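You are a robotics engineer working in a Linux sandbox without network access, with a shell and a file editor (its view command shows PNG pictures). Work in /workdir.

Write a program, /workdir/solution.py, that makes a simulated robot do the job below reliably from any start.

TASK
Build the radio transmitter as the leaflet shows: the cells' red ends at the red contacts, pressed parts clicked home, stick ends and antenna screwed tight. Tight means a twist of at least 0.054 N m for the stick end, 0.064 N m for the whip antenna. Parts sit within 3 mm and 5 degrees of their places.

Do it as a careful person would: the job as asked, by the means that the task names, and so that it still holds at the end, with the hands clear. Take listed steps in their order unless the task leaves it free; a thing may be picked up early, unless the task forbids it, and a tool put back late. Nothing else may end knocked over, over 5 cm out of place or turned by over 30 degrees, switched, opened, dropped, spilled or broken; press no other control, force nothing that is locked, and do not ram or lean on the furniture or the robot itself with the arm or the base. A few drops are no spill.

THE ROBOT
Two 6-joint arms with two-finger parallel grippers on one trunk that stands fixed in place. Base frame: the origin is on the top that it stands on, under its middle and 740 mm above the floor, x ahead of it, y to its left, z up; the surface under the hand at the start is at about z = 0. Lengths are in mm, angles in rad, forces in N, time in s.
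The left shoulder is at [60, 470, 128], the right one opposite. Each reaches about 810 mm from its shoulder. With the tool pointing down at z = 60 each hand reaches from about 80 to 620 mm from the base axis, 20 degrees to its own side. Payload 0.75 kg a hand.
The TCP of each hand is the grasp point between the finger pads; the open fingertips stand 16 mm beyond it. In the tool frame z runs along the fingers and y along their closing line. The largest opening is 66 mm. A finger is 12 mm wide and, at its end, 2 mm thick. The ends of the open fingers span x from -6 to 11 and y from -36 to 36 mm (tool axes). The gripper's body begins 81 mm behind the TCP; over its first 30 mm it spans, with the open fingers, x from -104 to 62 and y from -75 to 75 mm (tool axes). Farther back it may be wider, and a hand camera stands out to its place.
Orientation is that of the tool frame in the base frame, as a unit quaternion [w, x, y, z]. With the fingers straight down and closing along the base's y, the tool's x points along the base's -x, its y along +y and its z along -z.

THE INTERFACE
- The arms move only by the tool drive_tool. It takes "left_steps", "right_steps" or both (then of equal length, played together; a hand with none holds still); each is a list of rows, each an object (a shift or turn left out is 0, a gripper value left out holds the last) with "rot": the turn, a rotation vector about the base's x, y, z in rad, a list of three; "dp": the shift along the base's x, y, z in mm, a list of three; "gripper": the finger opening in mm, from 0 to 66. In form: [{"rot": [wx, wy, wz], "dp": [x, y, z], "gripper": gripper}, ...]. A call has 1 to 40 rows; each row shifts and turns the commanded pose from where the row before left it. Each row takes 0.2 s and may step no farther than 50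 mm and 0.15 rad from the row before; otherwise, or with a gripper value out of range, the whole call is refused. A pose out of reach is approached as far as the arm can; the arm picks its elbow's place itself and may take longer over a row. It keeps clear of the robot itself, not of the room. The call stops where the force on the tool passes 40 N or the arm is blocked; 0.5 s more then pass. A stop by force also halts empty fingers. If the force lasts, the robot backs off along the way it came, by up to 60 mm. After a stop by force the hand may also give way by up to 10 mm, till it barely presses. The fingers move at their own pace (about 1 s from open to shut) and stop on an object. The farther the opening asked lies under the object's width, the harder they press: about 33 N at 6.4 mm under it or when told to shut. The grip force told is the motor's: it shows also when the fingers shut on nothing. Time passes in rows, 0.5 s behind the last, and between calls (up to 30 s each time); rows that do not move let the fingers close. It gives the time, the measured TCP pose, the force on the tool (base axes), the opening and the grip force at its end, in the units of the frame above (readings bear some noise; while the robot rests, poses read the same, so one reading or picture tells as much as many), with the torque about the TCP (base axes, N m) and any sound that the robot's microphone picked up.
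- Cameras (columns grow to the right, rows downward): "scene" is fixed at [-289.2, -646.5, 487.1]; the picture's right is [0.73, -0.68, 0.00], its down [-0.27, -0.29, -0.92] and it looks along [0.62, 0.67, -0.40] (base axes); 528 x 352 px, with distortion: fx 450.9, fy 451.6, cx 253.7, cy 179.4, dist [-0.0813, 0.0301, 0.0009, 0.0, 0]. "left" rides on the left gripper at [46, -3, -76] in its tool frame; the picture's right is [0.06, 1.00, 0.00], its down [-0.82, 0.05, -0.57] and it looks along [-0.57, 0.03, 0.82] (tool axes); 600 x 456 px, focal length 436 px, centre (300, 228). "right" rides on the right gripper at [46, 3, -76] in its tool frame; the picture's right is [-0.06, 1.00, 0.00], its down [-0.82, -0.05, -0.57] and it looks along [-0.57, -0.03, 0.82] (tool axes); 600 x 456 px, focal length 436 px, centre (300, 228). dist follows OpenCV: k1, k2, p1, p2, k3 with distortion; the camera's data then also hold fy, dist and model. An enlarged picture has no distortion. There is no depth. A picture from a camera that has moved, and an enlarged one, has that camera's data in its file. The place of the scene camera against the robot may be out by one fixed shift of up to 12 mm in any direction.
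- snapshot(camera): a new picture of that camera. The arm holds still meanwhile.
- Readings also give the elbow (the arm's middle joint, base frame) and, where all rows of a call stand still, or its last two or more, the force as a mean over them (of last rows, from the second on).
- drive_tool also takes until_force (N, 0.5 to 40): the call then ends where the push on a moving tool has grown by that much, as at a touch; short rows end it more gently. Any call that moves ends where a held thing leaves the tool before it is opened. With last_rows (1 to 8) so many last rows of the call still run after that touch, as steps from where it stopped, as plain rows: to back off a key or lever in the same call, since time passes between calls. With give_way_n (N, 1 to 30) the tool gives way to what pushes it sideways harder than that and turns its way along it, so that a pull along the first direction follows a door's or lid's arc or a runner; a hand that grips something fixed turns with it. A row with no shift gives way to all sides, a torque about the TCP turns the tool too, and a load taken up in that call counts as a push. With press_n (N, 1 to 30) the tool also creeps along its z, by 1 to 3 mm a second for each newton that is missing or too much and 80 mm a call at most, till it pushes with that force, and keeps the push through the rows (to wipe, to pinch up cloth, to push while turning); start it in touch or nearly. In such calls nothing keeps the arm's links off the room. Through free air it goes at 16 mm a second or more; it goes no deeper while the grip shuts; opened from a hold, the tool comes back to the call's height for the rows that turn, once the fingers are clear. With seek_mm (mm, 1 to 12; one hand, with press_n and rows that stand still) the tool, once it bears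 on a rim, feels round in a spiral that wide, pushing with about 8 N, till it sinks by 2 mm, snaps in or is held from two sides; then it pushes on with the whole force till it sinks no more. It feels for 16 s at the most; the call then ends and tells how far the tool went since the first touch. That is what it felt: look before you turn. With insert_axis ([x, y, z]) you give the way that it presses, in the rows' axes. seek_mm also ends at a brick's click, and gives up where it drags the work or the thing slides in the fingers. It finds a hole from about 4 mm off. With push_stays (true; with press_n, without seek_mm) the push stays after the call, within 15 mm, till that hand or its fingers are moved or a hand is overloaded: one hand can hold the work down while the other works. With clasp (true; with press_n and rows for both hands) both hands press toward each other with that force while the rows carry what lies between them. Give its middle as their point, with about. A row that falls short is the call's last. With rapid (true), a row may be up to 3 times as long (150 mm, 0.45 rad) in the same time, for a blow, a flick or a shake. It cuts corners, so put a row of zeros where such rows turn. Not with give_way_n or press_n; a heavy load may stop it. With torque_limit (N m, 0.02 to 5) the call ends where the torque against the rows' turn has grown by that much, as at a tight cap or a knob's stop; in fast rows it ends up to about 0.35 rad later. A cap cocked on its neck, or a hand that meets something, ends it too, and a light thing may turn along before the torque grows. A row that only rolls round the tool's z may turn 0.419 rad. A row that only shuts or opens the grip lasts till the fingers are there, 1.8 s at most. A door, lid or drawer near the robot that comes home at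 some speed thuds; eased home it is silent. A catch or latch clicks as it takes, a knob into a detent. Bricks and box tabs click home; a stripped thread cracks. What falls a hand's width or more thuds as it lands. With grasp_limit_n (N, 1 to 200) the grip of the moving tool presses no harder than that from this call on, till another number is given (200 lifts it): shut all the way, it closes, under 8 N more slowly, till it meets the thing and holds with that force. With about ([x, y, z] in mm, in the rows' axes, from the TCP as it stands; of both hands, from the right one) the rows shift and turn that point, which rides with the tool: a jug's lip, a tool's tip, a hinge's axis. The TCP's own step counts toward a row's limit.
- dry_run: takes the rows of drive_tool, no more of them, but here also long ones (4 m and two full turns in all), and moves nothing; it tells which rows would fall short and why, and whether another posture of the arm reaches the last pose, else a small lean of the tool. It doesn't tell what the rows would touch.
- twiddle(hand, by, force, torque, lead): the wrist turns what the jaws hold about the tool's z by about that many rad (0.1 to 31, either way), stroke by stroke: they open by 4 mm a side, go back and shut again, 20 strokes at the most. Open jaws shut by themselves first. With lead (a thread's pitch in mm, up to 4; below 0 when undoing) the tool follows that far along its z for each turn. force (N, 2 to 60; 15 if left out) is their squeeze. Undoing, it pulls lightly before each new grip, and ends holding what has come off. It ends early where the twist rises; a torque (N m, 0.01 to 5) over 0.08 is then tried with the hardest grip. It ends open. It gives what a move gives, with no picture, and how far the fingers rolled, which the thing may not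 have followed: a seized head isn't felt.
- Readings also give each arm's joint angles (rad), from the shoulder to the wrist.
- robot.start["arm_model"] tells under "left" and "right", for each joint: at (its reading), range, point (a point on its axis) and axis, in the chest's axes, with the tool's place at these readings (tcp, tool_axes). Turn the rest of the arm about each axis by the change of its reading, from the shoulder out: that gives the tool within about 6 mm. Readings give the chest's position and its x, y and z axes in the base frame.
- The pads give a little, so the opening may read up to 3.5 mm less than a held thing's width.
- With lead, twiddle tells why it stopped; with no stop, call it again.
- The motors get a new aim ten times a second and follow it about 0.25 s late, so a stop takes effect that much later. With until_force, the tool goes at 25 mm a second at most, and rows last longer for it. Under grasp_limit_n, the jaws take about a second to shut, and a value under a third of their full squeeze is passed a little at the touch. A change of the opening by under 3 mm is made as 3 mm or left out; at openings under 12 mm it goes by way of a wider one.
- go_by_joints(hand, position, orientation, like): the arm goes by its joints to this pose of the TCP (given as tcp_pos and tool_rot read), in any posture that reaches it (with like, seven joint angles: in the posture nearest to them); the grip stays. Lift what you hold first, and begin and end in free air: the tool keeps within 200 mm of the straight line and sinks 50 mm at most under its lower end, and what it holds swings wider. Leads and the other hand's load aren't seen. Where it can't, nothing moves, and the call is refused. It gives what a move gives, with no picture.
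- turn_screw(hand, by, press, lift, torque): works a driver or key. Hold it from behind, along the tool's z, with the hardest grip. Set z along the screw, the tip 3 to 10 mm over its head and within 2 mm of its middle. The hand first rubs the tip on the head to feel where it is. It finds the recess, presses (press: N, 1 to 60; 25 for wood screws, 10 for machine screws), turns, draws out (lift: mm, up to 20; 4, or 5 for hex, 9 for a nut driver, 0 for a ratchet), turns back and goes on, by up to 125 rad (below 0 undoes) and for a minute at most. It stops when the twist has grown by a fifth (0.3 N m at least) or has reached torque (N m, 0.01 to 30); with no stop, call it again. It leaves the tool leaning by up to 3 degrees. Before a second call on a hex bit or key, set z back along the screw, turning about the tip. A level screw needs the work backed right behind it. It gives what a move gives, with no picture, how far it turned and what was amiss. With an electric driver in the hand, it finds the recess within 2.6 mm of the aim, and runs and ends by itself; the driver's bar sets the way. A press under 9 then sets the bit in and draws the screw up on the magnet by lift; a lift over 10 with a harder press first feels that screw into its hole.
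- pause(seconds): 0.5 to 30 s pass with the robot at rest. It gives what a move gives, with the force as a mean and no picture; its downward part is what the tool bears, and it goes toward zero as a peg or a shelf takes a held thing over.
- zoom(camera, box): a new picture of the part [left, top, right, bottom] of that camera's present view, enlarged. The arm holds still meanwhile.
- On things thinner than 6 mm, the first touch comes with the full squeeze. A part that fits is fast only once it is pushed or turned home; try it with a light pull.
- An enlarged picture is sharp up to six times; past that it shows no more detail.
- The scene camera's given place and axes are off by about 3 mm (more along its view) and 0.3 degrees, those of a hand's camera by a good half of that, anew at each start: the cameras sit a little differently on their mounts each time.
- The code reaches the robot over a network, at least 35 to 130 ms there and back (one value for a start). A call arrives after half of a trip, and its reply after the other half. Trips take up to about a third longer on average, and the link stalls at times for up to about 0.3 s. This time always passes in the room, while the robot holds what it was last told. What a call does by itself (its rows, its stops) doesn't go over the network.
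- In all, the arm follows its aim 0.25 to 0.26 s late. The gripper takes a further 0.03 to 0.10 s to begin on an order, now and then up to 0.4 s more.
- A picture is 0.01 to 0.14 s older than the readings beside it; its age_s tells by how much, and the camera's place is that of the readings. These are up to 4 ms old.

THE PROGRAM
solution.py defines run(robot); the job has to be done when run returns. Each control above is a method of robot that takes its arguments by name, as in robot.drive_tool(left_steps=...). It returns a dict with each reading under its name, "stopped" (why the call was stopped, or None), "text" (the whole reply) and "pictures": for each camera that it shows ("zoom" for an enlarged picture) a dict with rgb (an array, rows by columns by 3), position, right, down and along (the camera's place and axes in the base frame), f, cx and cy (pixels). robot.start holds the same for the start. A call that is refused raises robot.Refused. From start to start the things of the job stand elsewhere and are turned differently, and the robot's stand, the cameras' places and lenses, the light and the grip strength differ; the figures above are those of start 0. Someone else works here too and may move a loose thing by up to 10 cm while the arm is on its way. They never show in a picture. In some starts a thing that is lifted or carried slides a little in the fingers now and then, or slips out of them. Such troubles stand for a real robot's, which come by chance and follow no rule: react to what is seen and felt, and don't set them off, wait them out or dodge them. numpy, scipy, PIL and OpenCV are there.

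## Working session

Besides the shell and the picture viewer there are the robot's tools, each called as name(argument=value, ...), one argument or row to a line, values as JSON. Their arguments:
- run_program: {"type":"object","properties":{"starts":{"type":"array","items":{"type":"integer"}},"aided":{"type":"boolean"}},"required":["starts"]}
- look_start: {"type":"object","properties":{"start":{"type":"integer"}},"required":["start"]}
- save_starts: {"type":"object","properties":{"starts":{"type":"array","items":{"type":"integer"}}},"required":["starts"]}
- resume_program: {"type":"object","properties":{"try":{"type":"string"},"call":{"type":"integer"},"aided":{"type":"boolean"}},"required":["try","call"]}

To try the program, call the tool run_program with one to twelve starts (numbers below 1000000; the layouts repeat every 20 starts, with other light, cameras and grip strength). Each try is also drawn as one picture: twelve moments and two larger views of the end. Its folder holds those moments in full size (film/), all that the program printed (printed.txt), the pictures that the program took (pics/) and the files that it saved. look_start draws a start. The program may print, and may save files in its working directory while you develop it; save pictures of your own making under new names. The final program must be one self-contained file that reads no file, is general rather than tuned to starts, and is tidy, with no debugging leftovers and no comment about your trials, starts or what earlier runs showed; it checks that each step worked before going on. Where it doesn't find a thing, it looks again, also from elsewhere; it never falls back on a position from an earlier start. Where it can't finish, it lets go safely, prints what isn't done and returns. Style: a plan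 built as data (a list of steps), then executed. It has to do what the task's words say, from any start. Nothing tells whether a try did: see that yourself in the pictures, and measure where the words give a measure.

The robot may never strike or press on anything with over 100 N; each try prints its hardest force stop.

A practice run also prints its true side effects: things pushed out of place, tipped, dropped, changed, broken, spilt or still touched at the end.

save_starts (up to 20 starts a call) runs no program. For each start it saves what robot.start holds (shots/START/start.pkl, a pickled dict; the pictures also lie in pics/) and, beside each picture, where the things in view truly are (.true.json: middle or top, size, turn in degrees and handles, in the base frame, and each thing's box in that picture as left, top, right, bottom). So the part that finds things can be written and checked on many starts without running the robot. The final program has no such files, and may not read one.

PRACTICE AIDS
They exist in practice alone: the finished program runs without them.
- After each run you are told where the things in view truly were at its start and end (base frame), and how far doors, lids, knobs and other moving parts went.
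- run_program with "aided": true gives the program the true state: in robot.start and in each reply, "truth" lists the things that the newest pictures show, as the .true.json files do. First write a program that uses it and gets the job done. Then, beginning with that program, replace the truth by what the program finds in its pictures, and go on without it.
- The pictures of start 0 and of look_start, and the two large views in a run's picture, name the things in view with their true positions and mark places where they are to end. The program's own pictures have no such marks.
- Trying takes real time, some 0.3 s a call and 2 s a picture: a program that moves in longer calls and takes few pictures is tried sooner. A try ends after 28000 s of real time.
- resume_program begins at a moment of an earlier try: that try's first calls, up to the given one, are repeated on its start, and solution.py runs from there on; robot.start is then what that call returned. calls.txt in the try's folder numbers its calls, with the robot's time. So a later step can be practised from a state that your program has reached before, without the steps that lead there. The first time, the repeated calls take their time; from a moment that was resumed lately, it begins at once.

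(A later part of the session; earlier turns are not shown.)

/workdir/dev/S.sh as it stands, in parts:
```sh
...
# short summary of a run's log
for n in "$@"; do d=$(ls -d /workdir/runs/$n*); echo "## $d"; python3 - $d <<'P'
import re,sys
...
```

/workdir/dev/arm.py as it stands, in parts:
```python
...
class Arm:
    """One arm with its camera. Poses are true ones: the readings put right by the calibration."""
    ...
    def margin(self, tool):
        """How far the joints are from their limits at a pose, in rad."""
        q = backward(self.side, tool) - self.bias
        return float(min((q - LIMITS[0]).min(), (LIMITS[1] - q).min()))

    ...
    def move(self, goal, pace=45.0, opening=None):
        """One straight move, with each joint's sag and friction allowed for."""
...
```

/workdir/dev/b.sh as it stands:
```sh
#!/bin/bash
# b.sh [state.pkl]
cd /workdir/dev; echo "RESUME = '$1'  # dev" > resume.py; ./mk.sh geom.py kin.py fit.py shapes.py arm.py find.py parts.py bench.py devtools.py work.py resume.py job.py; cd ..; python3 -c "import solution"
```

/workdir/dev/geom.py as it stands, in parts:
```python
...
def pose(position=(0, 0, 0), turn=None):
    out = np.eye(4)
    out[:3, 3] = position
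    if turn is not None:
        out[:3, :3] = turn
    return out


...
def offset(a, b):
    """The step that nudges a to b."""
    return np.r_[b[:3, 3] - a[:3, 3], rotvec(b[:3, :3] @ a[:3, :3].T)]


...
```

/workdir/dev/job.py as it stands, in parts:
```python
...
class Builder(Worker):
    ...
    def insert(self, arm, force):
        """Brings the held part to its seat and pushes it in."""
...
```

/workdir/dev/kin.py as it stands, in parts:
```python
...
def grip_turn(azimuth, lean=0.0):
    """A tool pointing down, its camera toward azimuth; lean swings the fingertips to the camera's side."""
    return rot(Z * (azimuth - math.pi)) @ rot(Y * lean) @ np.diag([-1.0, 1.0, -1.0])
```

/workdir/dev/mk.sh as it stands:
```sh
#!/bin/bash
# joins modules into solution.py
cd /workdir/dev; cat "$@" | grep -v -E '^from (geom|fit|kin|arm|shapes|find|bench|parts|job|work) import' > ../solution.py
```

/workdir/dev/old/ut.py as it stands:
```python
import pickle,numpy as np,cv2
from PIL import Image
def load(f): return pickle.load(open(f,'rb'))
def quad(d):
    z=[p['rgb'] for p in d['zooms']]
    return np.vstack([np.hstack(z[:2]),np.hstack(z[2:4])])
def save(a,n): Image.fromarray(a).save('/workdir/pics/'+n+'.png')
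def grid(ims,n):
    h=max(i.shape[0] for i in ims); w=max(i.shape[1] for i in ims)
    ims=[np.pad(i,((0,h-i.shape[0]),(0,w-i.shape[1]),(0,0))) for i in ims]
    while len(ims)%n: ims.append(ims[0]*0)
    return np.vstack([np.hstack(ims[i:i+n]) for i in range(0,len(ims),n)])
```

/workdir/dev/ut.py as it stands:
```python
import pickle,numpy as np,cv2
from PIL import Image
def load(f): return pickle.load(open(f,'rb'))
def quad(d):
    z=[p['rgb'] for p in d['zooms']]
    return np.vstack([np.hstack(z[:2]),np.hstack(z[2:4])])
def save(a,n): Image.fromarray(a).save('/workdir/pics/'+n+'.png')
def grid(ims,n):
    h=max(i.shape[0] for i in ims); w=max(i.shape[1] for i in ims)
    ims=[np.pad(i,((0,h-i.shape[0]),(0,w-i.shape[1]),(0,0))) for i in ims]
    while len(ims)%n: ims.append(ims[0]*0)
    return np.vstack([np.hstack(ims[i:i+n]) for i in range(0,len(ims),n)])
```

```bash
cd /workdir; sed -i 's|for n in "$@"; do d=$(ls -d /workdir/runs/$n\*);|for d in $(for n in "$@"; do ls -d /workdir/runs/$n*; done); do|' dev/S.sh; dev/S.sh 033_start43; nproc; free -g | head -2
```

```text
## /workdir/runs/033_start43

look round with the left hand r0 c0 s0: 
look round with the right hand r30 c1 s29.6: {align right [-9.55 -2.47 -0.] [-0.7 -0.45] 0.83 [-0. -0.28 0.11 1.73 0} 
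set the case within reach r58 c3 s64.4: {case ease -80.41 [336.78 18.84 0.15] -110.91} {case goal 255.0 -20.0 180.01 28.99 21.0} H(7. 7.|0.85) {case ease 21.83 [252.89 -19.06 0.04] 179.3} 
first cell r103 c6 s113.7: I(0.99 @159,-269,-1) C(0.33/0.28) H(7. 2.63|0.87) h0.71 h0.67 P0.06* set0.73(0.7,1°) 
second cell r142 c9 s157.4: I(0.9 @201,-175,5) C(-0.3/0.23) {spot 0.54 [114. -180. 0.]} H(7. 3.18|0.82) I(1.0 @115,-177,-1) C(-0.98/0.22) {spot 0.7 [114. -180. 0.]} H(7. 7.|0.99) I(1.0 @115,-179,-1) C(-0.97/0.23) {spot 0.7 [114. -180. 0.]} H(7. 7.|0.98) I(1.0 @114,-181,-1) C(-0.98/0.22) H(7. 7.|0.98) <right right hand out of reach, approached as far as the arm can: row 6 (row 6: the arm would meet the rob> <right right hand out of reach, approached as far as the arm can: row 1 (row 1: the arm would meet the rob> {travel short right None [31.46 75.35 -32.01 0.16 -0.18 -1.02]} !!second cell the right hand was held up on its way!! <right right hand out of reach, approached as far as the arm can: row 2 (row 2: the arm would meet the rob> <right right hand out of reach, approached as far as the arm can: row 1 (row 1: the arm would meet the rob> {case ease 21.39 [252.13 -19.94 -0.06] 179.22} <right right hand out of reach, approached as far as the arm can: row 10 (row 10: the arm would meet the r> <right right hand out of reach, approached as far as the arm can: row 1 (row 1: the arm would meet the rob> {travel short right None [-5.49 57.46 -41.13 0.04 -0.04 0.01]} !!second cell the right hand was held up on its way!! <right right hand out of reach, approached as far as the arm can: row 1 (row 1: the arm would meet the rob> {spot 0.72 [114. -180. 0.]} {case ease 21.06 [251.82 -19.22 -0.02] 179.34} I(1.0 @115,-181,-1) C(-0.97/0.23) {spot 0.65 [96. -252. 0.]} H(7. 7.|0.99) I(1.0 @97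,-253,-1) C(-0.93/0.28) {spot 0.69 [96. -252. 0.]} H(7. 7.|0.97) I(1.0 @97,-252,-1) C(-0.93/0.27) {spot 0.69 [96. -252. 0.]} H(7. 7.|0.96) I(1.0 @97,-249,-1) C(-0.94/0.27) H(7. 7.|0.98) <right right hand out of reach, approached as far as the arm can: row 6 (row 6: the arm would meet the rob> <right right hand out of reach, approached as far as the arm can: row 1 (row 1: the arm would meet the rob> {travel short right None [34.21 97.54 -31.59 0.15 -0.17 -0.96]} !!second cell the right hand was held up on its way!! <right right hand out of reach, approached as far as the arm can: row 1 (row 1: the arm would meet the rob> <right right hand out of reach, approached as far as the arm can: row 1 (row 1: the arm would meet the rob> {spot 0.69 [96. -252. 0.]} {case ease 21.45 [252.14 -20.15 0.11] 179.23} I(0.99 @96,-251,-1) C(-0.93/0.27) {spot 0.67 [114. -162. 0.]} H(7. 7.|0.99) I(1.0 @116,-164,-1) C(-0.99/0.21) {spot 0.69 [114. -162. 0.]} H(7. 7.|0.99) I(1.0 @115,-160,-1) C(-1.0/0.2) {spot 0.69 [114. -162. 0.]} H(7. 7.|0.98) I(1.0 @114,-161,-1) C(-1.0/0.2) H(7. 7.|0.97) <right right hand out of reach, approached as far as the arm can: row 6 (row 6: the arm would meet the rob> <right right hand out of reach, approached as far as the arm can: row 1 (row 1: the arm would meet the rob> {travel short right None [32.28 70.77 -30.96 0.15 -0.19 -1.05]} !!second cell the right hand was held up on its way!! <right right hand out of reach, approached as far as the arm can: row 1 (row 1: the arm would meet the rob> {spot 0.7 [114. -162. 0.]} {case ease 21.26 [251.99 -19.72 0.24] 179.28} I(1.0 @114,-162,-1) C(-1.0/0.2) {spot 0.71 [114. -252. 0.]} H(7. 7.|0.99) I(1.0 @114,-253,-1) C(0.06/0.31) H(7. 7.|0.85) h0.56 h0.61 P-0.92* set0.6(0.3,0°) 
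radio module r588 c31 s614.5: I(0.77 @191,294,6) C(0.36/0.35) H(4.3 7.|0.98) h0.93 h0.98 P4.55 h0.88 s0.71[-0.87, 3.02] h0.98 P-1.08* set0.76(1.1,0°) 
red gimbal r658 c35 s680.3: I(0.86 @370,-183,6) C(0.39/0.34) H(7. 7.|0.88) h0.81 h0.71 P-0.97 set0.8(1.0,0°) 
blue gimbal r718 c37 s727.4: I(0.81 @287,-325,6) C(0.35/0.36) H(7. 7.|0.01) !!blue gimbal the blue gimbal has moved!! {case ease 20.64 [251.47 -16.89 0.36] 179.73} I(0.75 @321,-270,6) C(0.35/0.36) H(7. 7.|0.79) h0.67 h0.61 P-1.14 set0.63(0.8,1°) 
face plate r786 c41 s789.2: I(0.99 @319,283,17) C(0.43/0.34) H(7. 7.|0.89) h0.9 h0.96 P0.32* set0.92(0.9,0°) 
screen r857 c43 s849.4: I(0.99 @219,355,8) C(0.4/0.36) H(4. 4.|0.98) h0.85[-0.21, 0.67, -1.21, 0.22, 3.54, 0.12] h0.84 P-0.18* set0.68(0.4,4°) 
first trim knob r910 c45 s889.7: I(0.82 @297,-117,2) C(0.4/0.35) H(7. 7.|0.66) h0.78 h0.77 P-1.28* set0.71(0.5,1°) 
second trim knob r951 c47 s935.0: I(0.91 @164,-364,1) C(0.33/0.36) H(7. 7.|0.83) h0.6 h0.62 P-0.46* set0.76(0.5,1°) 
first stick end r1004 c49 s971.6: I(0.84 @264,-175,3) {ends [0.335, 0.076] [263.72 -174.43 6.11] 57.65} {lean grasp 3.11 -1.08} {spot 0.62 [348. -198. 0.]} H(7. 7.|0.95) I(0.91 @348,-198,3) {ends [0.241, 0.016] [348.08 -198.89 5.79] 0.43} {lean grasp 16.0 0.18} {spot 0.69 [353.46 -195.74 9.85]} H(7. 7.|0.81) I(0.83 @348,-198,6) C(0.43/0.35) H(7. 7.|0.75) h0.79 h0.7 P0.91 T(18.93 0.13) set0.65(0.6,0°) 
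second stick end r1238 c54 s1154.5: I(1.0 @300,-220,4) C(0.29/0.36) H(7. 7.|0.6) h0.77 h0.68 P-0.02 T(22.97 0.12) set0.74(0.9,0°) 
whip antenna r1466 c58 s1298.3: I(0.88 @368,-333,2) C(0.41/0.34) H(7. 7.|0.75) h0.88 h0.91 P1.6 T(17.59 0.06) T(18.94 0.13) set0.89(1.0,0°) 
end r1669 c61 s1430.8:
2
               total        used        free      shared  buff/cache   available
Mem:               3           0           2           0           0           3
```

```bash
cd /workdir; awk '/===== second cell/,/===== radio/' runs/033_start43/log.txt | sed 's/array//g; s/  */ /g; s/\[ /[/g; s/ \]/]/g' | grep -E "choose|SAID right right|travel|inspect|TROUBLE" | cut -c1-260 | head -16; grep -h "SAID.*reach" runs/033_start42/log.txt runs/032*/log.txt| cut -c1-250; python3 - <<'E'
import sys; sys.path.insert(0,'/workdir/dev')
from ut import *
import glob
f=sorted(glob.glob('/workdir/runs/033_start43/film/*'));print(f)
ims=[np.array(Image.open(x).convert('RGB')) for x in (f[2],f[3])]
save(grid(ims,2),'a')
E
```

```text
inspect cell 9 [200.75 -174.63 3.] [0.88 0.2 0.9 0.86 0.16 0.84] 0.9 112 [200.55 -175.46 5.27] [-0.04 0.05 76.62]
choose -0.3 17.7 [-6.87 -0. 18.76] [0.97 0. 0.25] [1. 0. 0.] pick alone 0.23
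inspect cell 9 [114.99 -177.53 0.] [1. 0.15 1. 0.94 0.14 0.94] 1.0 108 [115.49 -176.79 -1.02] [0.01 0.04 -22.72]
choose -0.98 17.7 [7.05 0. 20.24] [0.97 0. -0.25] [1. 0. 0.] pick alone 0.22
inspect cell 9 [115.9 -176.82 0.] [1. 0.06 1. 0.94 0.12 0.94] 1.0 108 [115.15 -179.21 -1.05] [0.01 0.03 -21.76]
choose -0.97 17.7 [7.05 0. 20.24] [0.97 0. -0.25] [1. 0. 0.] pick alone 0.23
inspect cell 9 [114.69 -178.85 0.] [1. 0.15 1. 0.94 0.13 0.94] 1.0 107 [113.66 -180.71 -1.34] [0.01 0.03 -22.26]
choose -0.98 17.7 [7.05 0. 20.24] [0.97 0. -0.25] [1. 0. 0.] pick alone 0.22
 SAID right right hand out of reach, approached as far as the arm can: row 6 (row 6: the arm would meet the robot's body; short by 7.0 mm and 0.087 rad)
 SAID right right hand out of reach, approached as far as the arm can: row 1 (row 1: the arm would meet the robot's body; short by 24.0 mm and 0.262 rad)
travel short right None [31.46 75.35 -32.01 0.16 -0.18 -1.02]
TROUBLE second cell the right hand was held up on its way
 SAID right right hand out of reach, approached as far as the arm can: row 2 (row 2: the arm would meet the robot's body; short by 4.0 mm and 0.0 rad)
 SAID right right hand out of reach, approached as far as the arm can: row 1 (row 1: the arm would meet the robot's body; short by 17.0 mm and 0.0 rad)
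 SAID right right hand out of reach, approached as far as the arm can: row 10 (row 10: the arm would meet the robot's body; short by 17.0 mm and 0.017 rad)
 SAID right right hand out of reach, approached as far as the arm can: row 1 (row 1: the arm would meet the robot's body; short by 24.0 mm and 0.017 rad)
   SAID left left hand out of reach, approached as far as the arm can: row 4 (row 4: the arm is stretched; short by 5.0 mm and 0.0 rad)
['/workdir/runs/033_start43/film/00_0s.png', '/workdir/runs/033_start43/film/01_52s.png', '/workdir/runs/033_start43/film/02_94s.png', '/workdir/runs/033_start43/film/03_134s.png', '/workdir/runs/033_start43/film/04_208s.png', '/workdir/runs/033_start43/film/05_327s.png', '/workdir/runs/033_start43/film/06_506s.png', '/workdir/runs/033_start43/film/07_662s.png', '/workdir/runs/033_start43/film/08_814s.png', '/workdir/runs/033_start43/film/09_953s.png', '/workdir/runs/033_start43/film/10_1173s.png', '/workdir/runs/033_start43/film/11_1431s.png']
```

View /workdir/pics/a.png

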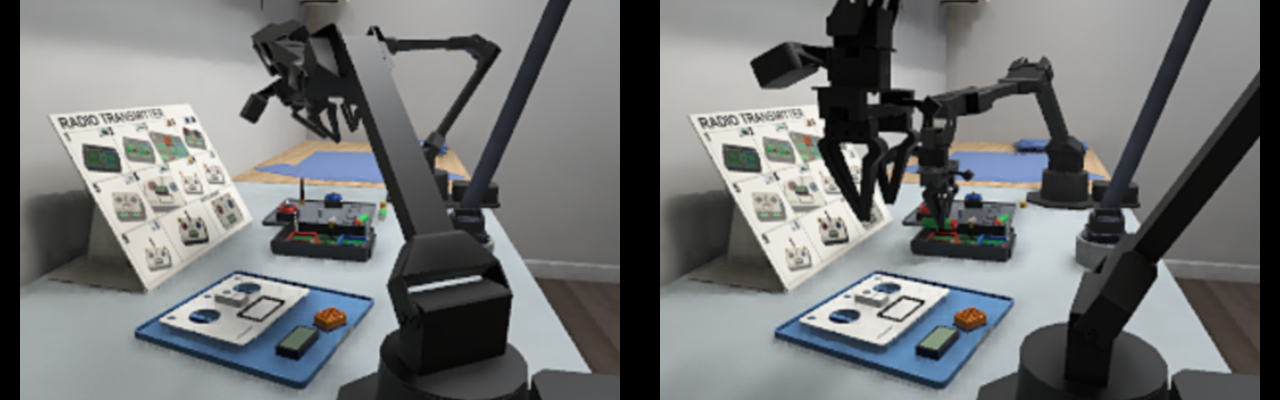

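```bash
cd /workdir/dev; cat > e11.py <<'E'
import re
def run(robot):
    arm = Arm(robot, "right"); out = []
    arm.move(pose((280, -100, 150), grip_turn(math.pi / 2)))
    for y, z in ((0, 40), (0, 130), (-60, 40), (-120, 40), (40, 60), (0, 230)):
        for az in range(8):
            for lean in (-0.25, 0, 0.25, 0.6):
                goal = pose((290, y, z), grip_turn(az * math.pi / 4, lean))
                if arm.margin(goal) < 0: continue
                step = offset(arm.tool, goal)
                rows = [{"dp": list(step[:3]), "rot": list(step[3:])}] + [{"dp": [-10, 0, 0]}] * 20
                try: text = robot.dry_run(right_steps=rows)["text"]
                except robot.Refused as e: text = "refused " + str(e)
                out.append((y, z, az, lean, text))
    pickle.dump(out, open("dry.pkl", "wb")); print(out[0][4][:600]); print(out[20][4][:600])
E
./mk.sh geom.py kin.py fit.py shapes.py arm.py e11.py
```

```text
(no output)
```

run_program(
  starts=[3],
  aided=true,
)

```text
start 3: the program ran to its end; ended at 10 s after 157 calls; force stops 0; side effects: none; picture: runs/034_start3/film.png
truly, at the start (base frame, mm): transmitter case middle [340.0, 18.0, 22.0], turned -111.0 degrees; red gimbal middle [372.0, -186.0, 28.0], turned -90.0 degrees; blue gimbal middle [289.0, -328.0, 28.0], turned -78.0 degrees; face plate middle [322.0, 282.0, 19.0], turned -104.0 degrees; screen middle [223.0, 354.0, 12.0], turned -104.0 degrees; radio module middle [195.0, 293.0, 14.0], turned -38.0 degrees; stick end middle [268.0, -179.0, 12.0], turned 109.0 degrees; trim knob middle [299.0, -120.0, 8.0], turned -11.0 degrees; stick end middle [302.0, -222.0, 16.0], turned -90.0 degrees; trim knob middle [165.0, -366.0, 8.0], turned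 -44.0 degrees; whip antenna middle [372.0, -332.0, 40.0], turned -90.0 degrees; transmitter leaflet middle [561.0, 34.0, 133.0], turned -94.0 degrees; gimbal tray middle [302.0, -252.0, 8.0], turned -90.0 degrees; face plate tray middle [287.0, 291.0, 7.0], turned -104.0 degrees
truly, at the end (base frame, mm): transmitter case middle [340.0, 18.0, 22.0], turned -111.0 degrees; red gimbal middle [372.0, -186.0, 28.0], turned -90.0 degrees; blue gimbal middle [289.0, -328.0, 28.0], turned -78.0 degrees; face plate middle [322.0, 282.0, 19.0], turned -104.0 degrees; screen middle [223.0, 354.0, 12.0], turned -104.0 degrees; radio module middle [195.0, 293.0, 14.0], turned -38.0 degrees; stick end middle [268.0, -179.0, 12.0], turned 109.0 degrees; trim knob middle [299.0, -120.0, 8.0], turned -11.0 degrees; round cell middle [203.0, -178.0, 15.0], turned 76.0 degrees; stick end middle [302.0, -222.0, 16.0], turned -90.0 degrees; trim knob middle [165.0, -366.0, 8.0], turned -44.0 degrees; round cell middle [161.0, -272.0, 9.0], turned -90.0 degrees; whip antenna middle [372.0, -332.0, 40.0], turned -90.0 degrees; gimbal tray middle [302.0, -252.0, 8.0], turned -90.0 degrees; transmitter leaflet middle [561.0, 34.0, 133.0], turned -94.0 degrees; face plate tray middle [287.0, 291.0, 7.0], turned -104.0 degrees
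right hand would fall short: row 1, 2, 3, 4, 5, 6, 7, 8, 9, 10, 11, 12, 13, 14, 15, 16, 17, 18, 19, 20, 21 (row 1: joint 6 at its end (1 is at the shoulder); short by 104.0 mm and 1.134 rad; no clear posture reaches the last pose from here; it does with the tool turned by [0.0, 0.262, 0.0] rad about the base axes)
right hand would fall short: row 12, 13, 14, 15, 16, 17, 18, 19, 20, 21 (row 12: the arm would meet the robot's body; short by 12.0 mm and 0.0 rad; no clear posture reaches the last pose from here; it does with the tool turned by [0.0, 0.524, 0.087] rad about the base axes)
```

```bash
cd /workdir/dev; ./b.sh
```

```text
(no output)
```

```bash
cd /workdir; ls; ls dev; wc -l dev/*.py solution.py; cat dev/b.sh; ls runs | tail -8
```

```text
dev
pics
runs
shots
solution.py
start0
tab.py
L.sh
S.sh
arm.py
b.sh
ba0.py
base.py
bench.py
cams0.pkl
case_par.pkl
case_par2.pkl
dbg.py
devtools.py
dq_006_start0_left.pkl
dq_006_start0_right.pkl
dq_006_start1_left.pkl
dq_006_start1_right.pkl
dq_006_start8_left.pkl
dq_006_start8_right.pkl
e1.py
e10.py
e11.py
e2.py
e3.py
e4.py
e5.py
e6.py
e7.py
e8.py
e9.py
ed.py
find.py
fit.py
geom.py
job.py
k1.pkl
k1.py
k2.py
k3.py
k4.py
k5.py
k6.py
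k7.py
kin.py
kin0.py
m_case.py
m_case2.py
m_finger.py
m_finger2.py
m_parts.py
mk.sh
old
old2
parts.py
plot.py
resume.py
shapes.py
sheet.py
t2.py
t3.py
t4.py
t5.py
t_case.py
t_cr.py
t_mod.py
t_parts.py
t_stick.py
t_stick2.py
t_stick3.py
t_stick4.py
t_stick5.py
ut.py
work.py
   284 dev/arm.py
    54 dev/ba0.py
    39 dev/base.py
   123 dev/bench.py
    55 dev/dbg.py
    36 dev/devtools.py
    33 dev/e1.py
    15 dev/e10.py
    15 dev/e11.py
    80 dev/e2.py
    15 dev/e3.py
    17 dev/e4.py
    33 dev/e5.py
    15 dev/e6.py
    28 dev/e7.py
    15 dev/e8.py
    35 dev/e9.py
     4 dev/ed.py
   180 dev/find.py
   178 dev/fit.py
   173 dev/geom.py
   269 dev/job.py
    21 dev/k1.py
    35 dev/k2.py
    29 dev/k3.py
    34 dev/k4.py
    11 dev/k5.py
    22 dev/k6.py
     8 dev/k7.py
    52 dev/kin.py
    19 dev/kin0.py
    37 dev/m_case.py
    11 dev/m_case2.py
    19 dev/m_finger.py
    14 dev/m_finger2.py
    56 dev/m_parts.py
   123 dev/parts.py
     7 dev/plot.py
     1 dev/resume.py
    68 dev/shapes.py
     7 dev/sheet.py
     6 dev/t2.py
    24 dev/t3.py
     5 dev/t4.py
    11 dev/t5.py
    19 dev/t_case.py
    10 dev/t_cr.py
    26 dev/t_mod.py
    13 dev/t_parts.py
    19 dev/t_stick.py
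    17 dev/t_stick2.py
    18 dev/t_stick3.py
    16 dev/t_stick4.py
    18 dev/t_stick5.py
    12 dev/ut.py
   381 dev/work.py
  1857 solution.py
  4722 total
#!/bin/bash
# b.sh [state.pkl]
cd /workdir/dev; echo "RESUME = '$1'  # dev" > resume.py; ./mk.sh geom.py kin.py fit.py shapes.py arm.py find.py parts.py bench.py devtools.py work.py resume.py job.py; cd ..; python3 -c "import solution"
028_start0
029_start0
030_start0
031_start1
032_start41
033_start42
033_start43
034_start3
```

```bash
cd /workdir; cat dev/geom.py dev/kin.py dev/arm.py
```

```text
import math
from itertools import pairwise, product

import cv2
import numpy as np
from scipy.optimize import least_squares
from scipy.spatial import ConvexHull
from scipy.spatial.transform import Rotation

import pickle, time, traceback  # dev
np.set_printoptions(precision=2, suppress=True, linewidth=200)  # dev
LOG, VIEWS, DEG = [], [], np.array([1, 1, 1, 57.3, 57.3, 57.3])  # dev
def note(*a):  # dev
    if not LOG: return  # dev
    print(*[round(x, 2) if isinstance(x, float) else x for x in a], file=LOG[0], flush=True)  # dev
# ---------------------------------------------------------------- poses

X, Y, Z = np.eye(3)


def rot(vector):
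    return Rotation.from_rotvec(np.asarray(vector, float)).as_matrix()


def rotvec(matrix):
    return Rotation.from_matrix(matrix).as_rotvec()


def pose(position=(0, 0, 0), turn=None):
    out = np.eye(4)
    out[:3, 3] = position
    if turn is not None:
        out[:3, :3] = turn
    return out


def flat(x, y, z=0.0, yaw=0.0):
    return pose((x, y, z), rot(Z * yaw))


def raised(t, height):
    return pose(Z * height) @ t


def inv(t):
    return pose(-t[:3, :3].T @ t[:3, 3], t[:3, :3].T)


def apply(t, points):
    return np.asarray(points, float) @ t[:3, :3].T + t[:3, 3]


def nudge(t, step):
    """The pose t shifted by step[:3] and turned by step[3:] about its own origin."""
    return pose(t[:3, 3] + step[:3], rot(step[3:]) @ t[:3, :3])


def offset(a, b):
    """The step that nudges a to b."""
    return np.r_[b[:3, 3] - a[:3, 3], rotvec(b[:3, :3] @ a[:3, :3].T)]


def norm(v):
    return float(np.linalg.norm(v))


def unit(v):
    return np.asarray(v, float) / max(norm(v), 1e-9)


def wrap(angle, period=2 * math.pi):
    return (angle + period / 2) % period - period / 2


def heading(v):
    return math.atan2(v[1], v[0])


def swing(a, b):
    """The smallest rotation that takes direction a to direction b."""
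    axis = np.cross(unit(a), unit(b))
    return rot(unit(axis) * math.atan2(norm(axis), float(unit(a) @ unit(b))))


# ---------------------------------------------------------------- shapes


class Solid:
    """A convex piece of one paint, less its holes. Its outline is what pictures are matched against."""

    def __init__(self, points, paint, holes=()):
        self.points, self.paint, self.holes = np.asarray(points, float), paint, list(holes)
        hull = ConvexHull(self.points)
        normals = hull.equations[:, :3]
        self.planes = np.unique(hull.equations.round(5), axis=0)
        face, corner = np.nonzero(hull.neighbors > np.arange(len(normals))[:, None])
        other = hull.neighbors[face, corner]
        bent = np.einsum("ij,ij->i", normals[face], normals[other]) < 0.99995
        face, corner, other = face[bent], corner[bent], other[bent]
        self.a = self.points[hull.simplices[face, (corner + 1) % 3]]
        self.b = self.points[hull.simplices[face, (corner + 2) % 3]]
        self.sides = normals[face], normals[other]
        self.centre = (self.points.min(0) + self.points.max(0)) / 2
        self.radius = np.linalg.norm(self.points - self.centre, axis=1).max()

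    def moved(self, t):
        return Solid(apply(t, self.points), self.paint, [hole.moved(t) for hole in self.holes])

    def span(self, eye, rays):
        """How far each unit ray from the eye runs till it enters the piece, and till it leaves it."""
        enter, leave = np.full((2, len(rays)), np.inf)
        to = self.centre - eye
        near = np.nonzero(to @ to - (rays @ to) ** 2 < self.radius ** 2)[0]
        if len(near):
            slope = rays[near] @ self.planes[:, :3].T
            t = -(self.planes[:, :3] @ eye + self.planes[:, 3]) / np.where(slope == 0, 1e-12, slope)
            first, last = np.where(slope < 0, t, -np.inf).max(1), np.where(slope < 0, np.inf, t).min(1)
            for hole in self.holes:
                start, end = hole.span(eye, rays[near])
                first = np.where(start < first + 0.01, np.maximum(first, end), first)
            enter[near], leave[near] = np.where((first < last - 0.01) & (first > 0), first, np.inf), last
        return enter, leave

    def edges(self, eye):
        """The edges that may bound the piece as seen from the eye, a point beside each, and which side that is on."""
        facing = [np.einsum("ij,ij->i", side, eye - self.a) > 0 for side in self.sides]
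        yield self.a[facing[0] != facing[1]], self.b[facing[0] != facing[1]], self.centre, 1
        for hole in self.holes:
            mouth = np.einsum("ij,ij->i", *hole.sides) < 0.5
            yield hole.a[mouth], hole.b[mouth], hole.centre, -1

    def distance(self, points):
        """Roughly how far points lie outside the piece."""
        return (points @ self.planes[:, :3].T + self.planes[:, 3]).max(-1)


def slab(x, y, z, paint, corner=0.0, holes=()):
    """A box over the ranges x, y and z, its upright edges rounded by corner."""
    ring = [(cx + corner * math.cos(a), cy + corner * math.sin(a))
            for k, (cx, cy) in enumerate([(x[1] - corner, y[1] - corner), (x[0] + corner, y[1] - corner),
                                          (x[0] + corner, y[0] + corner), (x[1] - corner, y[0] + corner)])
            for a in (k + np.linspace(0, 1, 5 if corner else 1)) * math.pi / 2]
    return Solid([(px, py, pz) for px, py in ring for pz in z], paint, holes)


def lathe(profile, paint, at=(0, 0), sides=32, holes=()):
    """An upright round piece; the profile lists (radius, height)."""
    angles = np.arange(sides) * 2 * math.pi / sides
    return Solid([(at[0] + r * math.cos(a), at[1] + r * math.sin(a), z) for r, z in profile for a in angles],
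                 paint, holes)


def bar(profile, span, paint, place=None):
    """A profile of (x, z) drawn out along y, then placed."""
    points = [(x, y, z) for x, z in profile for y in span]
    return Solid(points if place is None else apply(place, points), paint)


def fence(centre, inner, wall, z, lead, paint):
    """Four walls round a pocket of half sizes inner, their top inner edges bevelled by lead."""
    walls = []
    for k in range(4):
        near, half = inner[k % 2], inner[1 - k % 2] + wall
        profile = [(near, z[0]), (near + wall, z[0]), (near + wall, z[1]), (near + lead[0], z[1]),
                   (near, z[1] - lead[1])]
        walls.append(bar(profile, (-half, half), paint, flat(*centre, 0, k * math.pi / 2)))
    return walls


def cloud(solids):
    """Points along the edges of a shape, about 1.5 mm apart."""
    points = np.vstack([np.linspace(a, b, int(norm(b - a) / 1.5) + 2) for s in solids for a, b in zip(s.a, s.b)])
    return points[np.unique((points / 1.2).round(), axis=0, return_index=True)[1]]
from geom import *

# ---------------------------------------------------------------- the arms' geometry

SHOULDER = {"left": np.array([60.0, 470.0, 128.0]), "right": np.array([60.0, -470.0, 128.0])}
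UPPER_ARM, FOREARM, HAND = np.array([60.0, 0.0, 300.0]), 300.0, 199.7
LIMITS = np.array([[-1.335, -1.7, 0.42, -3.0, 0.12, -3.05], [1.335, 1.17, 3.05, 3.0, 2.15, 3.05]])
TOOL = rot(Y * math.pi / 2)


def chain(side, q):
    """The tool's pose, and each joint's axis and a point on it."""
    turn, point = np.eye(3), SHOULDER[side]
    axes, points = [], []
    for axis, angle, link in zip((Z, Y, Y, X, Y, X), q - (0, 0, math.pi / 2, 0, 0, 0),
                                 (0 * X, UPPER_ARM, FOREARM * X, 0 * X, 0 * X, HAND * X)):
        axes.append(turn @ axis)
        points.append(point)
        i, j = (1, 2) if axis is X else (2, 0) if axis is Y else (0, 1)
        step = np.eye(3)
        step[i, i] = step[j, j] = math.cos(angle)
        step[j, i], step[i, j] = math.sin(angle), -math.sin(angle)
        turn = turn @ step
        point = point + turn @ link
    return pose(point, turn @ TOOL), np.array(axes), np.array(points)


def forward(side, q):
    return chain(side, q)[0]


def jacobian(side, q):
    tool, axes, points = chain(side, q)
    return np.c_[np.cross(axes, tool[:3, 3] - points), axes].T


def backward(side, tool):
    """Joint angles for a tool pose; beyond the reach the arm comes out straight."""
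    wrist = tool[:3, 3] - HAND * tool[:3, 2] - SHOULDER[side]
    waist, span, upper = heading(wrist), norm(wrist), norm(UPPER_ARM)
    crank = math.atan2(UPPER_ARM[0], UPPER_ARM[2])
    bend = math.acos(np.clip((span ** 2 - upper ** 2 - FOREARM ** 2) / (2 * upper * FOREARM), -1, 1))
    lift = math.atan2(norm(wrist[:2]), wrist[2]) - crank \
        - math.atan2(FOREARM * math.sin(bend), upper + FOREARM * math.cos(bend))
    m = (rot(Z * waist) @ rot(Y * (lift + bend + crank - math.pi / 2))).T @ tool[:3, :3] @ TOOL.T
    return np.array([waist, lift, bend + crank, math.atan2(m[1, 0], -m[2, 0]),
                     math.acos(np.clip(m[0, 0], -1, 1)), math.atan2(m[0, 1], m[0, 2])])


def grip_turn(azimuth, lean=0.0):
    """A tool pointing down, its camera toward azimuth; lean swings the fingertips to the camera's side."""
    return rot(Z * (azimuth - math.pi)) @ rot(Y * lean) @ np.diag([-1.0, 1.0, -1.0])
from kin import *
from fit import *
from shapes import *

# ---------------------------------------------------------------- moving and looking

SAG = np.array([0, -15, -8, 0, 0, 0]) * 1e-3  # a resting joint's command minus its angle
PLAY = np.array([2, 9, 5, 2, 2.5, 2.5]) * 1e-3  # how far friction lets the command run ahead of that
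STIFFNESS = np.array([70, 265, 235, 30, 50, 10]) * 1e3  # N mm a radian
HAND_CORNERS = np.array([(x, y, z) for x in (-104, 62) for y in (-75, 75) for z in (-81, -130)]
                        + [(x, y, 16) for x in (-3, 9) for y in (-36, 36)], float)


class Trouble(Exception):
    """A step did not go as it should."""


def turn_of(quaternion):
    return Rotation.from_quat(np.roll(quaternion, -1)).as_matrix()


def camera_of(data):
    axes = np.array([data["right"], data["down"], data["along"]]).T
    return pose(data["position"], Rotation.from_matrix(axes).as_matrix())


def overreach(tool):
    """How far the hand stands out beyond the far edge of the work, where the leaflet leans."""
    corners = apply(tool, HAND_CORNERS)
    return max(0.0, float((corners[:, 0] - 0.45 * corners[:, 2]).max()) - 395)


class Arm:
    """One arm with its camera. Poses are true ones: the readings put right by the calibration."""

    def __init__(self, robot, side):
        self.robot, self.side, self.sign = robot, side, 1 if side == "left" else -1
        self.bias, self.way = np.zeros(6), np.zeros(6)  # what the joints' readings lack, and the way each last moved
        self.glide = []  # the upward force that friction feigns while the tool sinks freely
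        self.held, self.heard, self.sightings, self.floor = None, [], [], 85.0
        self.lost = {}  # where parts were last known to be before they got loose, by their names
        self.views, self.gone = [], None  # the last survey of its side of the table, and points on what has left since
        self.stale = True
        self.take(robot.start)
        self.read_mount = inv(forward(side, self.read)) @ camera_of(robot.start["pictures"][side])
        self.mount, self.lens = self.read_mount, Picture(robot.start["pictures"][side])

    def take(self, reply):
        side, sign = self.side, -self.sign
        q = np.array(reply[side + "_joint angles"])[[0, 1, 3, 4, 5, 6]] * (sign, 1, 1, sign, 1, sign)
        miss = np.r_[reply[side + "_tcp_pos"] - forward(side, q)[:3, 3], np.zeros(6)]
        self.read = q + np.linalg.lstsq(np.vstack([jacobian(side, q)[:3], 200 * np.eye(6)]), miss, rcond=None)[0]
        self.width, self.force = reply[side + "_width"], np.array(reply[side + "_contact_force"])
        self.reply = reply
        self.heard += [line[7:] for line in reply["text"].splitlines() if line.startswith("heard: ")]
        [note("   SAID", side, l[:150]) for l in reply["text"].splitlines() if not l.startswith(("left_", "right_", "chest", "time", "stops so", "left joints", "right joints", "pict"))] if reply is not self.robot.start else 0  # dev
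        return reply

    @property
    def tool(self):
        return forward(self.side, self.read + self.bias)

    @property
    def eye(self):
        return self.tool @ self.mount

    def margin(self, tool):
        """How far the joints are from their limits at a pose, in rad."""
        q = backward(self.side, tool) - self.bias
        return float(min((q - LIMITS[0]).min(), (LIMITS[1] - q).min()))

    def drive(self, rows, **options):
        reply = self.take(self.robot.drive_tool(**{self.side + "_steps": rows}, **options))
        if self.held and self.width < self.held.width * 0.6 - 1:
            name, self.held = self.held.kind.name, None
            self.lost[name] = self.tool[:3, 3]
            raise Trouble("the %s slipped out of the fingers" % name)
        return reply

    def move(self, goal, pace=45.0, opening=None):
        """One straight move, with each joint's sag and friction allowed for."""
        want = backward(self.side, goal) - self.bias

        def along(start, end, shares):
            """Poses on the straight line, drawn toward the joints' own path as far as the reach asks for it."""
            a, b = forward(self.side, start)[:3, 3], forward(self.side, end)[:3, 3]
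            for bow in (0, 0.5, 1):
                path = [forward(self.side, start + t * (end - start)) for t in shares]
                path = [pose(bow * p[:3, 3] + (1 - bow) * (a + t * (b - a)), p[:3, :3]) for t, p in zip(shares, path)]
                elbows = [backward(self.side, p)[2] for p in path]
                if min(elbows) > min(start[2], end[2], LIMITS[0, 2] + 0.1) - 0.02:
                    break
            return path

        arrival = want - backward(self.side, along(self.read, want, [0.8])[0])
        way = np.where(np.abs(want - self.read) > 6e-4, np.sign(arrival), self.way)
        start, end = self.read + SAG + PLAY * self.way, want + SAG + PLAY * way
        steps = np.array([offset(a, b) for a, b in pairwise(along(start, end, np.linspace(0, 1, 9)))])
        spin = 0.135 if self.held and self.held.kind.radius > 60 else 0.33
        count = int(max(8 * np.linalg.norm(steps[:, :3], axis=1).max() / pace, np.abs(end - start)[:5].max() / 0.17,
                        8 * np.linalg.norm(steps[:, 3:], axis=1).max() / spin)) + 1
        rows = [{"dp": list(step[:3]), "rot": list(step[3:])}
                for step in (offset(a, b) for a, b in pairwise(along(start, end, np.linspace(0, 1, count + 1))))]
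        if opening is not None:
            rows[0]["gripper"] = float(opening)
        self.way, rapid = way, any(norm(row["rot"]) > 0.148 for row in rows)
        rows += [{}] * (1 + rapid)
        for first in range(0, len(rows), 40):
            reply = self.drive(rows[first:first + 40], rapid=rapid)
            if reply["stopped"]:
                break
        return reply

    def shift(self, step, turn=(0, 0, 0), pace=20.0, opening=None, **options):
        """A plain shift of the command, for short ways; the fingers first go to the opening, if one is given."""
        before, height, count = self.read, self.tool[2, 3], int(max(norm(step) / pace, norm(turn) / 0.1)) + 1
        rows = [{"dp": list(np.divide(step, count)), "rot": list(np.divide(turn, count))}] * count
        self.drive(([] if opening is None else [{"gripper": float(min(opening, 66))}]) + rows, **options)
        self.way = np.where(np.abs(self.read - before) > 2e-3, np.sign(self.read - before), self.way)
        if height - self.tool[2, 3] > max(-0.85 * step[2], 4):
            self.glide = self.glide[-6:] + [self.force[2]]

    def load(self):
        """How hard the tool bears on something under it, after a way down."""
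        return max(0.0, self.force[2] - np.median(self.glide or [5.0]))

    def lowest(self, tool):
        """How far the hand, with what it holds, reaches below the TCP."""
        points = [HAND_CORNERS] + ([apply(self.held.in_hand, self.held.corners)] if self.held else [])
        return float(-(np.vstack(points) @ tool[2, :3]).min())

    def travel(self, goal, floor=None, opening=None):
        """Goes to the goal: up, across with the hand above the floor height, and down."""
        here, floor = self.tool, floor or self.floor
        if norm(offset(here, goal)[:2]) > 12 or norm(offset(here, goal)[3:]) > 0.15:
            ends = [pose(Z * max(0.0, floor + self.lowest(t) - t[2, 3])) @ t for t in (here, goal)]
            if ends[0][2, 3] > here[2, 3] + 5:
                self.move(ends[0], pace=25)
            if ends[1][2, 3] > goal[2, 3] + 5:
                self.move(ends[1], opening=opening)
        reply = self.move(goal, pace=30 if self.held else 45, opening=opening)
        note("travel short", self.side, reply["stopped"], offset(self.tool, goal)) if reply["stopped"] or "reach" in reply["text"] else None  # dev
        if reply["stopped"] or norm(offset(self.tool, goal)[:3]) > 25:
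            raise Trouble("the %s hand was held up on its way" % self.side)

    def descend(self, goal, heights, opening=None):
        """Comes down onto the goal by way of these heights, put right at each. False if something is in the way."""
        for k, height in enumerate(heights):
            miss = offset(self.tool, raised(goal, height))
            miss[2] *= not 0 < miss[2] < 3
            turning = k == 0 and miss[2] < -5 and norm(miss[3:]) > 0.008
            self.shift(miss[:3], miss[3:] * turning, opening=None if k else opening)
            note("   down", height, offset(pose(Z * height) @ goal, self.tool) * DEG, self.force, self.load())  # dev
            short = self.tool[2, 3] - goal[2, 3] - height
            if self.reply["stopped"] or (short > 1.8 and self.load() > 6.5):
                return False
        return True

    def comfort(self, tool):
        """How well a pose suits the arm: joints off their limits, the hand away from the leaflet, a short way."""
        margin = self.margin(tool)
        roll = abs(backward(self.side, tool)[5] - self.read[5])
        return min(margin, 0.2) - (margin < 0) - 0.005 * overreach(tool) - 0.008 * roll

    def gaze(self, point, distance, azimuths=np.arange(12) * math.pi / 6, leans=(0.6, 0.45), spare=(0,)):
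        """The most comfortable pose in which the camera looks at the point; lean 0.6 looks straight down.

        spare lists by how much the distance may grow where the arm has no room otherwise.
        """
        options = []
        for azimuth, lean, more in product(azimuths, leans, spare):
            turn = grip_turn(azimuth, lean)
            tool = pose(point - turn @ (self.mount[:3, 2] * (distance + more) + self.mount[:3, 3]), turn)
            options.append((self.comfort(tool) - 0.001 * more - 0.2 * abs(lean - leans[0]) - (overreach(tool) > 5), tool))
        score, tool = max(options, key=lambda o: o[0])
        return tool if score > -0.5 else None

    def give(self):
        """How the soft joints let the tool shift and turn for each newton that pushes it up."""
        slope = jacobian(self.side, self.read)
        return slope @ (slope[2] / STIFFNESS)

    def press(self, level, entered, most):
        """Pushes straight down till something clicks or the load is `most`; lightly while the TCP is more than
        `entered` above its level at the end of the way.

        Under the load the tool would drift and lean, so the command is led against that. The push is taken off
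        again. Gives how far above `level` the TCP was under the load.
        """
        give, up = self.give(), np.eye(6)[2]
        softness, drift = give[2], give / give[2] - up
        lag, led, blocked = softness * max(self.load() - 2, 0), 0.0, 0.0
        while not self.clicked() and self.force[2] < 36 and self.tool[2, 3] > level - 4 \
                and lag < softness * (most if self.tool[2, 3] < level + entered else min(most, 8)):
            height, down = self.tool[2, 3], 1.5 + blocked
            step = -down * up - drift * (lag + blocked * down - led)
            led = lag + blocked * down
            if self.drive([{"dp": list(step[:3]), "rot": list(step[3:])}, {}])["stopped"]:
                return self.tool[2, 3] - level
            blocked = np.clip(1 - (height - self.tool[2, 3]) / down, 0, 1)
            lag = max(0.0, lag + down - (height - self.tool[2, 3]))
            note("   press", lag / softness, self.tool[2, 3] - level, self.tool[:2, 3], self.force, self.width)  # dev
        height, step = self.tool[2, 3], lag * up + led * drift
        self.shift(step[:3], step[3:], pace=5)
        return height - level

    def clicked(self):
        return any("snap" in sound or "click" in sound for sound in self.heard)

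    def lean(self, force):
        """Bears down with so many newtons more. Gives the turn that the command now has against the tool."""
        step = -self.give() * force
        self.shift(step[:3], step[3:], pace=3)
        return rot(step[3:])

    def twist(self, angle, lead):
        """Turns the held part clockwise about its own axis. Gives the torque that it meets."""
        axis = lead @ forward(self.side, self.read + SAG + PLAY * self.way)[:3, 2]
        about, rows = forward(self.side, self.read)[:3, 0] * self.held.in_hand[0, 3], int(angle / 0.28) + 1
        self.drive([{"rot": list(axis * angle / rows)}] * rows + [{}] * 3, about=list(about), rapid=True)
        return self.reply[self.side + "_torque"][2]

    def torque(self):
        """The torque about the upright, as a mean of several readings."""
        return float(np.mean([self.drive([{}, {}])[self.side + "_torque"][2] for _ in range(4)]))

    def grip(self, opening, squeeze=200):
        self.drive([{"gripper": float(opening)}, {}], grasp_limit_n=squeeze)

    def let_go(self, opening, lift=35.0):
        self.held = None
        self.shift(lift * Z, pace=10, opening=opening)

    def picture(self, points=None):
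        """A picture from the hand's camera, enlarged round the points if they are given."""
        if points is None:
            data = self.robot.snapshot(camera=self.side)["pictures"][self.side]
        else:
            size = self.lens.size
            pixels = np.clip(self.lens.project(apply(inv(self.eye), points)), 0, size)
            half = size / 2 * np.clip((np.ptp(pixels, axis=0) / size).max(), 0.25, 1.0)
            middle = np.clip((pixels.min(0) + pixels.max(0)) / 2, half, size - half)
            box = [int(round(v)) for v in (*(middle - half), *(middle + half))]
            data = self.robot.zoom(camera=self.side, box=box)["pictures"]["zoom"]
        self.read = backward(self.side, camera_of(data) @ inv(self.read_mount))
        self.last = data  # dev
        return Picture(data)

    def blinds(self):
        """The fingers, and what they hold, in the camera's frame."""
        tool = inv(self.mount)
        out = [([finger], tool @ flat(0, sign * (self.width / 2 - 1.5), 1.5)) for finger, sign in zip(FINGERS, (1, -1))]
        return out + ([(self.held.solids, tool @ self.held.in_hand)] if self.held else [])

    def calibrate(self):
        """Finds the joints' bias and the camera's mount from the sightings of the case, which lies flat on the table.

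        Sightings are kept in one list for each place where the case stood. Gives the last of those places.
        """
        waist = np.eye(6)[0] * self.bias[0]  # one arm alone can't tell its waist's bias
        doubt = np.r_[np.radians([1, 1, 1.2, 3, 3, 3]), [1.5] * 3, [0.005] * 3, 1.0, [1e3, 1e3, 10] * len(self.sightings)]
        values, columns = np.zeros(len(doubt)), range(13, len(doubt), 3)
        for k, ((read, found), *_) in zip(columns, self.sightings):
            case = forward(self.side, read + self.bias) @ self.mount @ found.at
            values[k:k + 3] = *case[:2, 3], heading(case[:3, 0])
        for stage in range(6):
            weights, pull = np.diag(doubt ** -2.0), -values * doubt ** -2.0 * (np.arange(len(doubt)) < 13)
            for k, read, found in ((k, *sighting) for k, series in zip(columns, self.sightings) for sighting in series):
                tool, axes, points = chain(self.side, read + waist + values[:6])
                eye = tool @ nudge(self.read_mount, values[6:12])
                case, own = eye @ found.at, tool[:3, :3].T
                slope = np.zeros((6, len(doubt)))
                slope[:, :6] = np.c_[np.cross(axes, case[:3, 3] - points), axes].T
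                slope[:3, 6:9] = own.T
                slope[:, 9:12] = np.c_[np.cross(own, case[:3, 3] - eye[:3, 3]), own].T
                slope[[2, 0, 1, 5], [12, k, k + 1, k + 2]] = -1
                miss = offset(case, flat(*values[k:k + 2], values[12], values[k + 2]))
                trust = loosen(in_axes(found.weights, eye), 0.3, 0.12)
                trust /= 1 + max(0.0, miss @ trust @ miss / 20 - 1) * (stage > 2)
                weights += slope.T @ trust @ slope
                pull += slope.T @ trust @ miss
            values += np.linalg.solve(weights, pull)
        self.bias, self.mount = waist + values[:6], nudge(self.read_mount, values[6:12])
        return flat(*values[-3:-1], values[12], values[-1])
```

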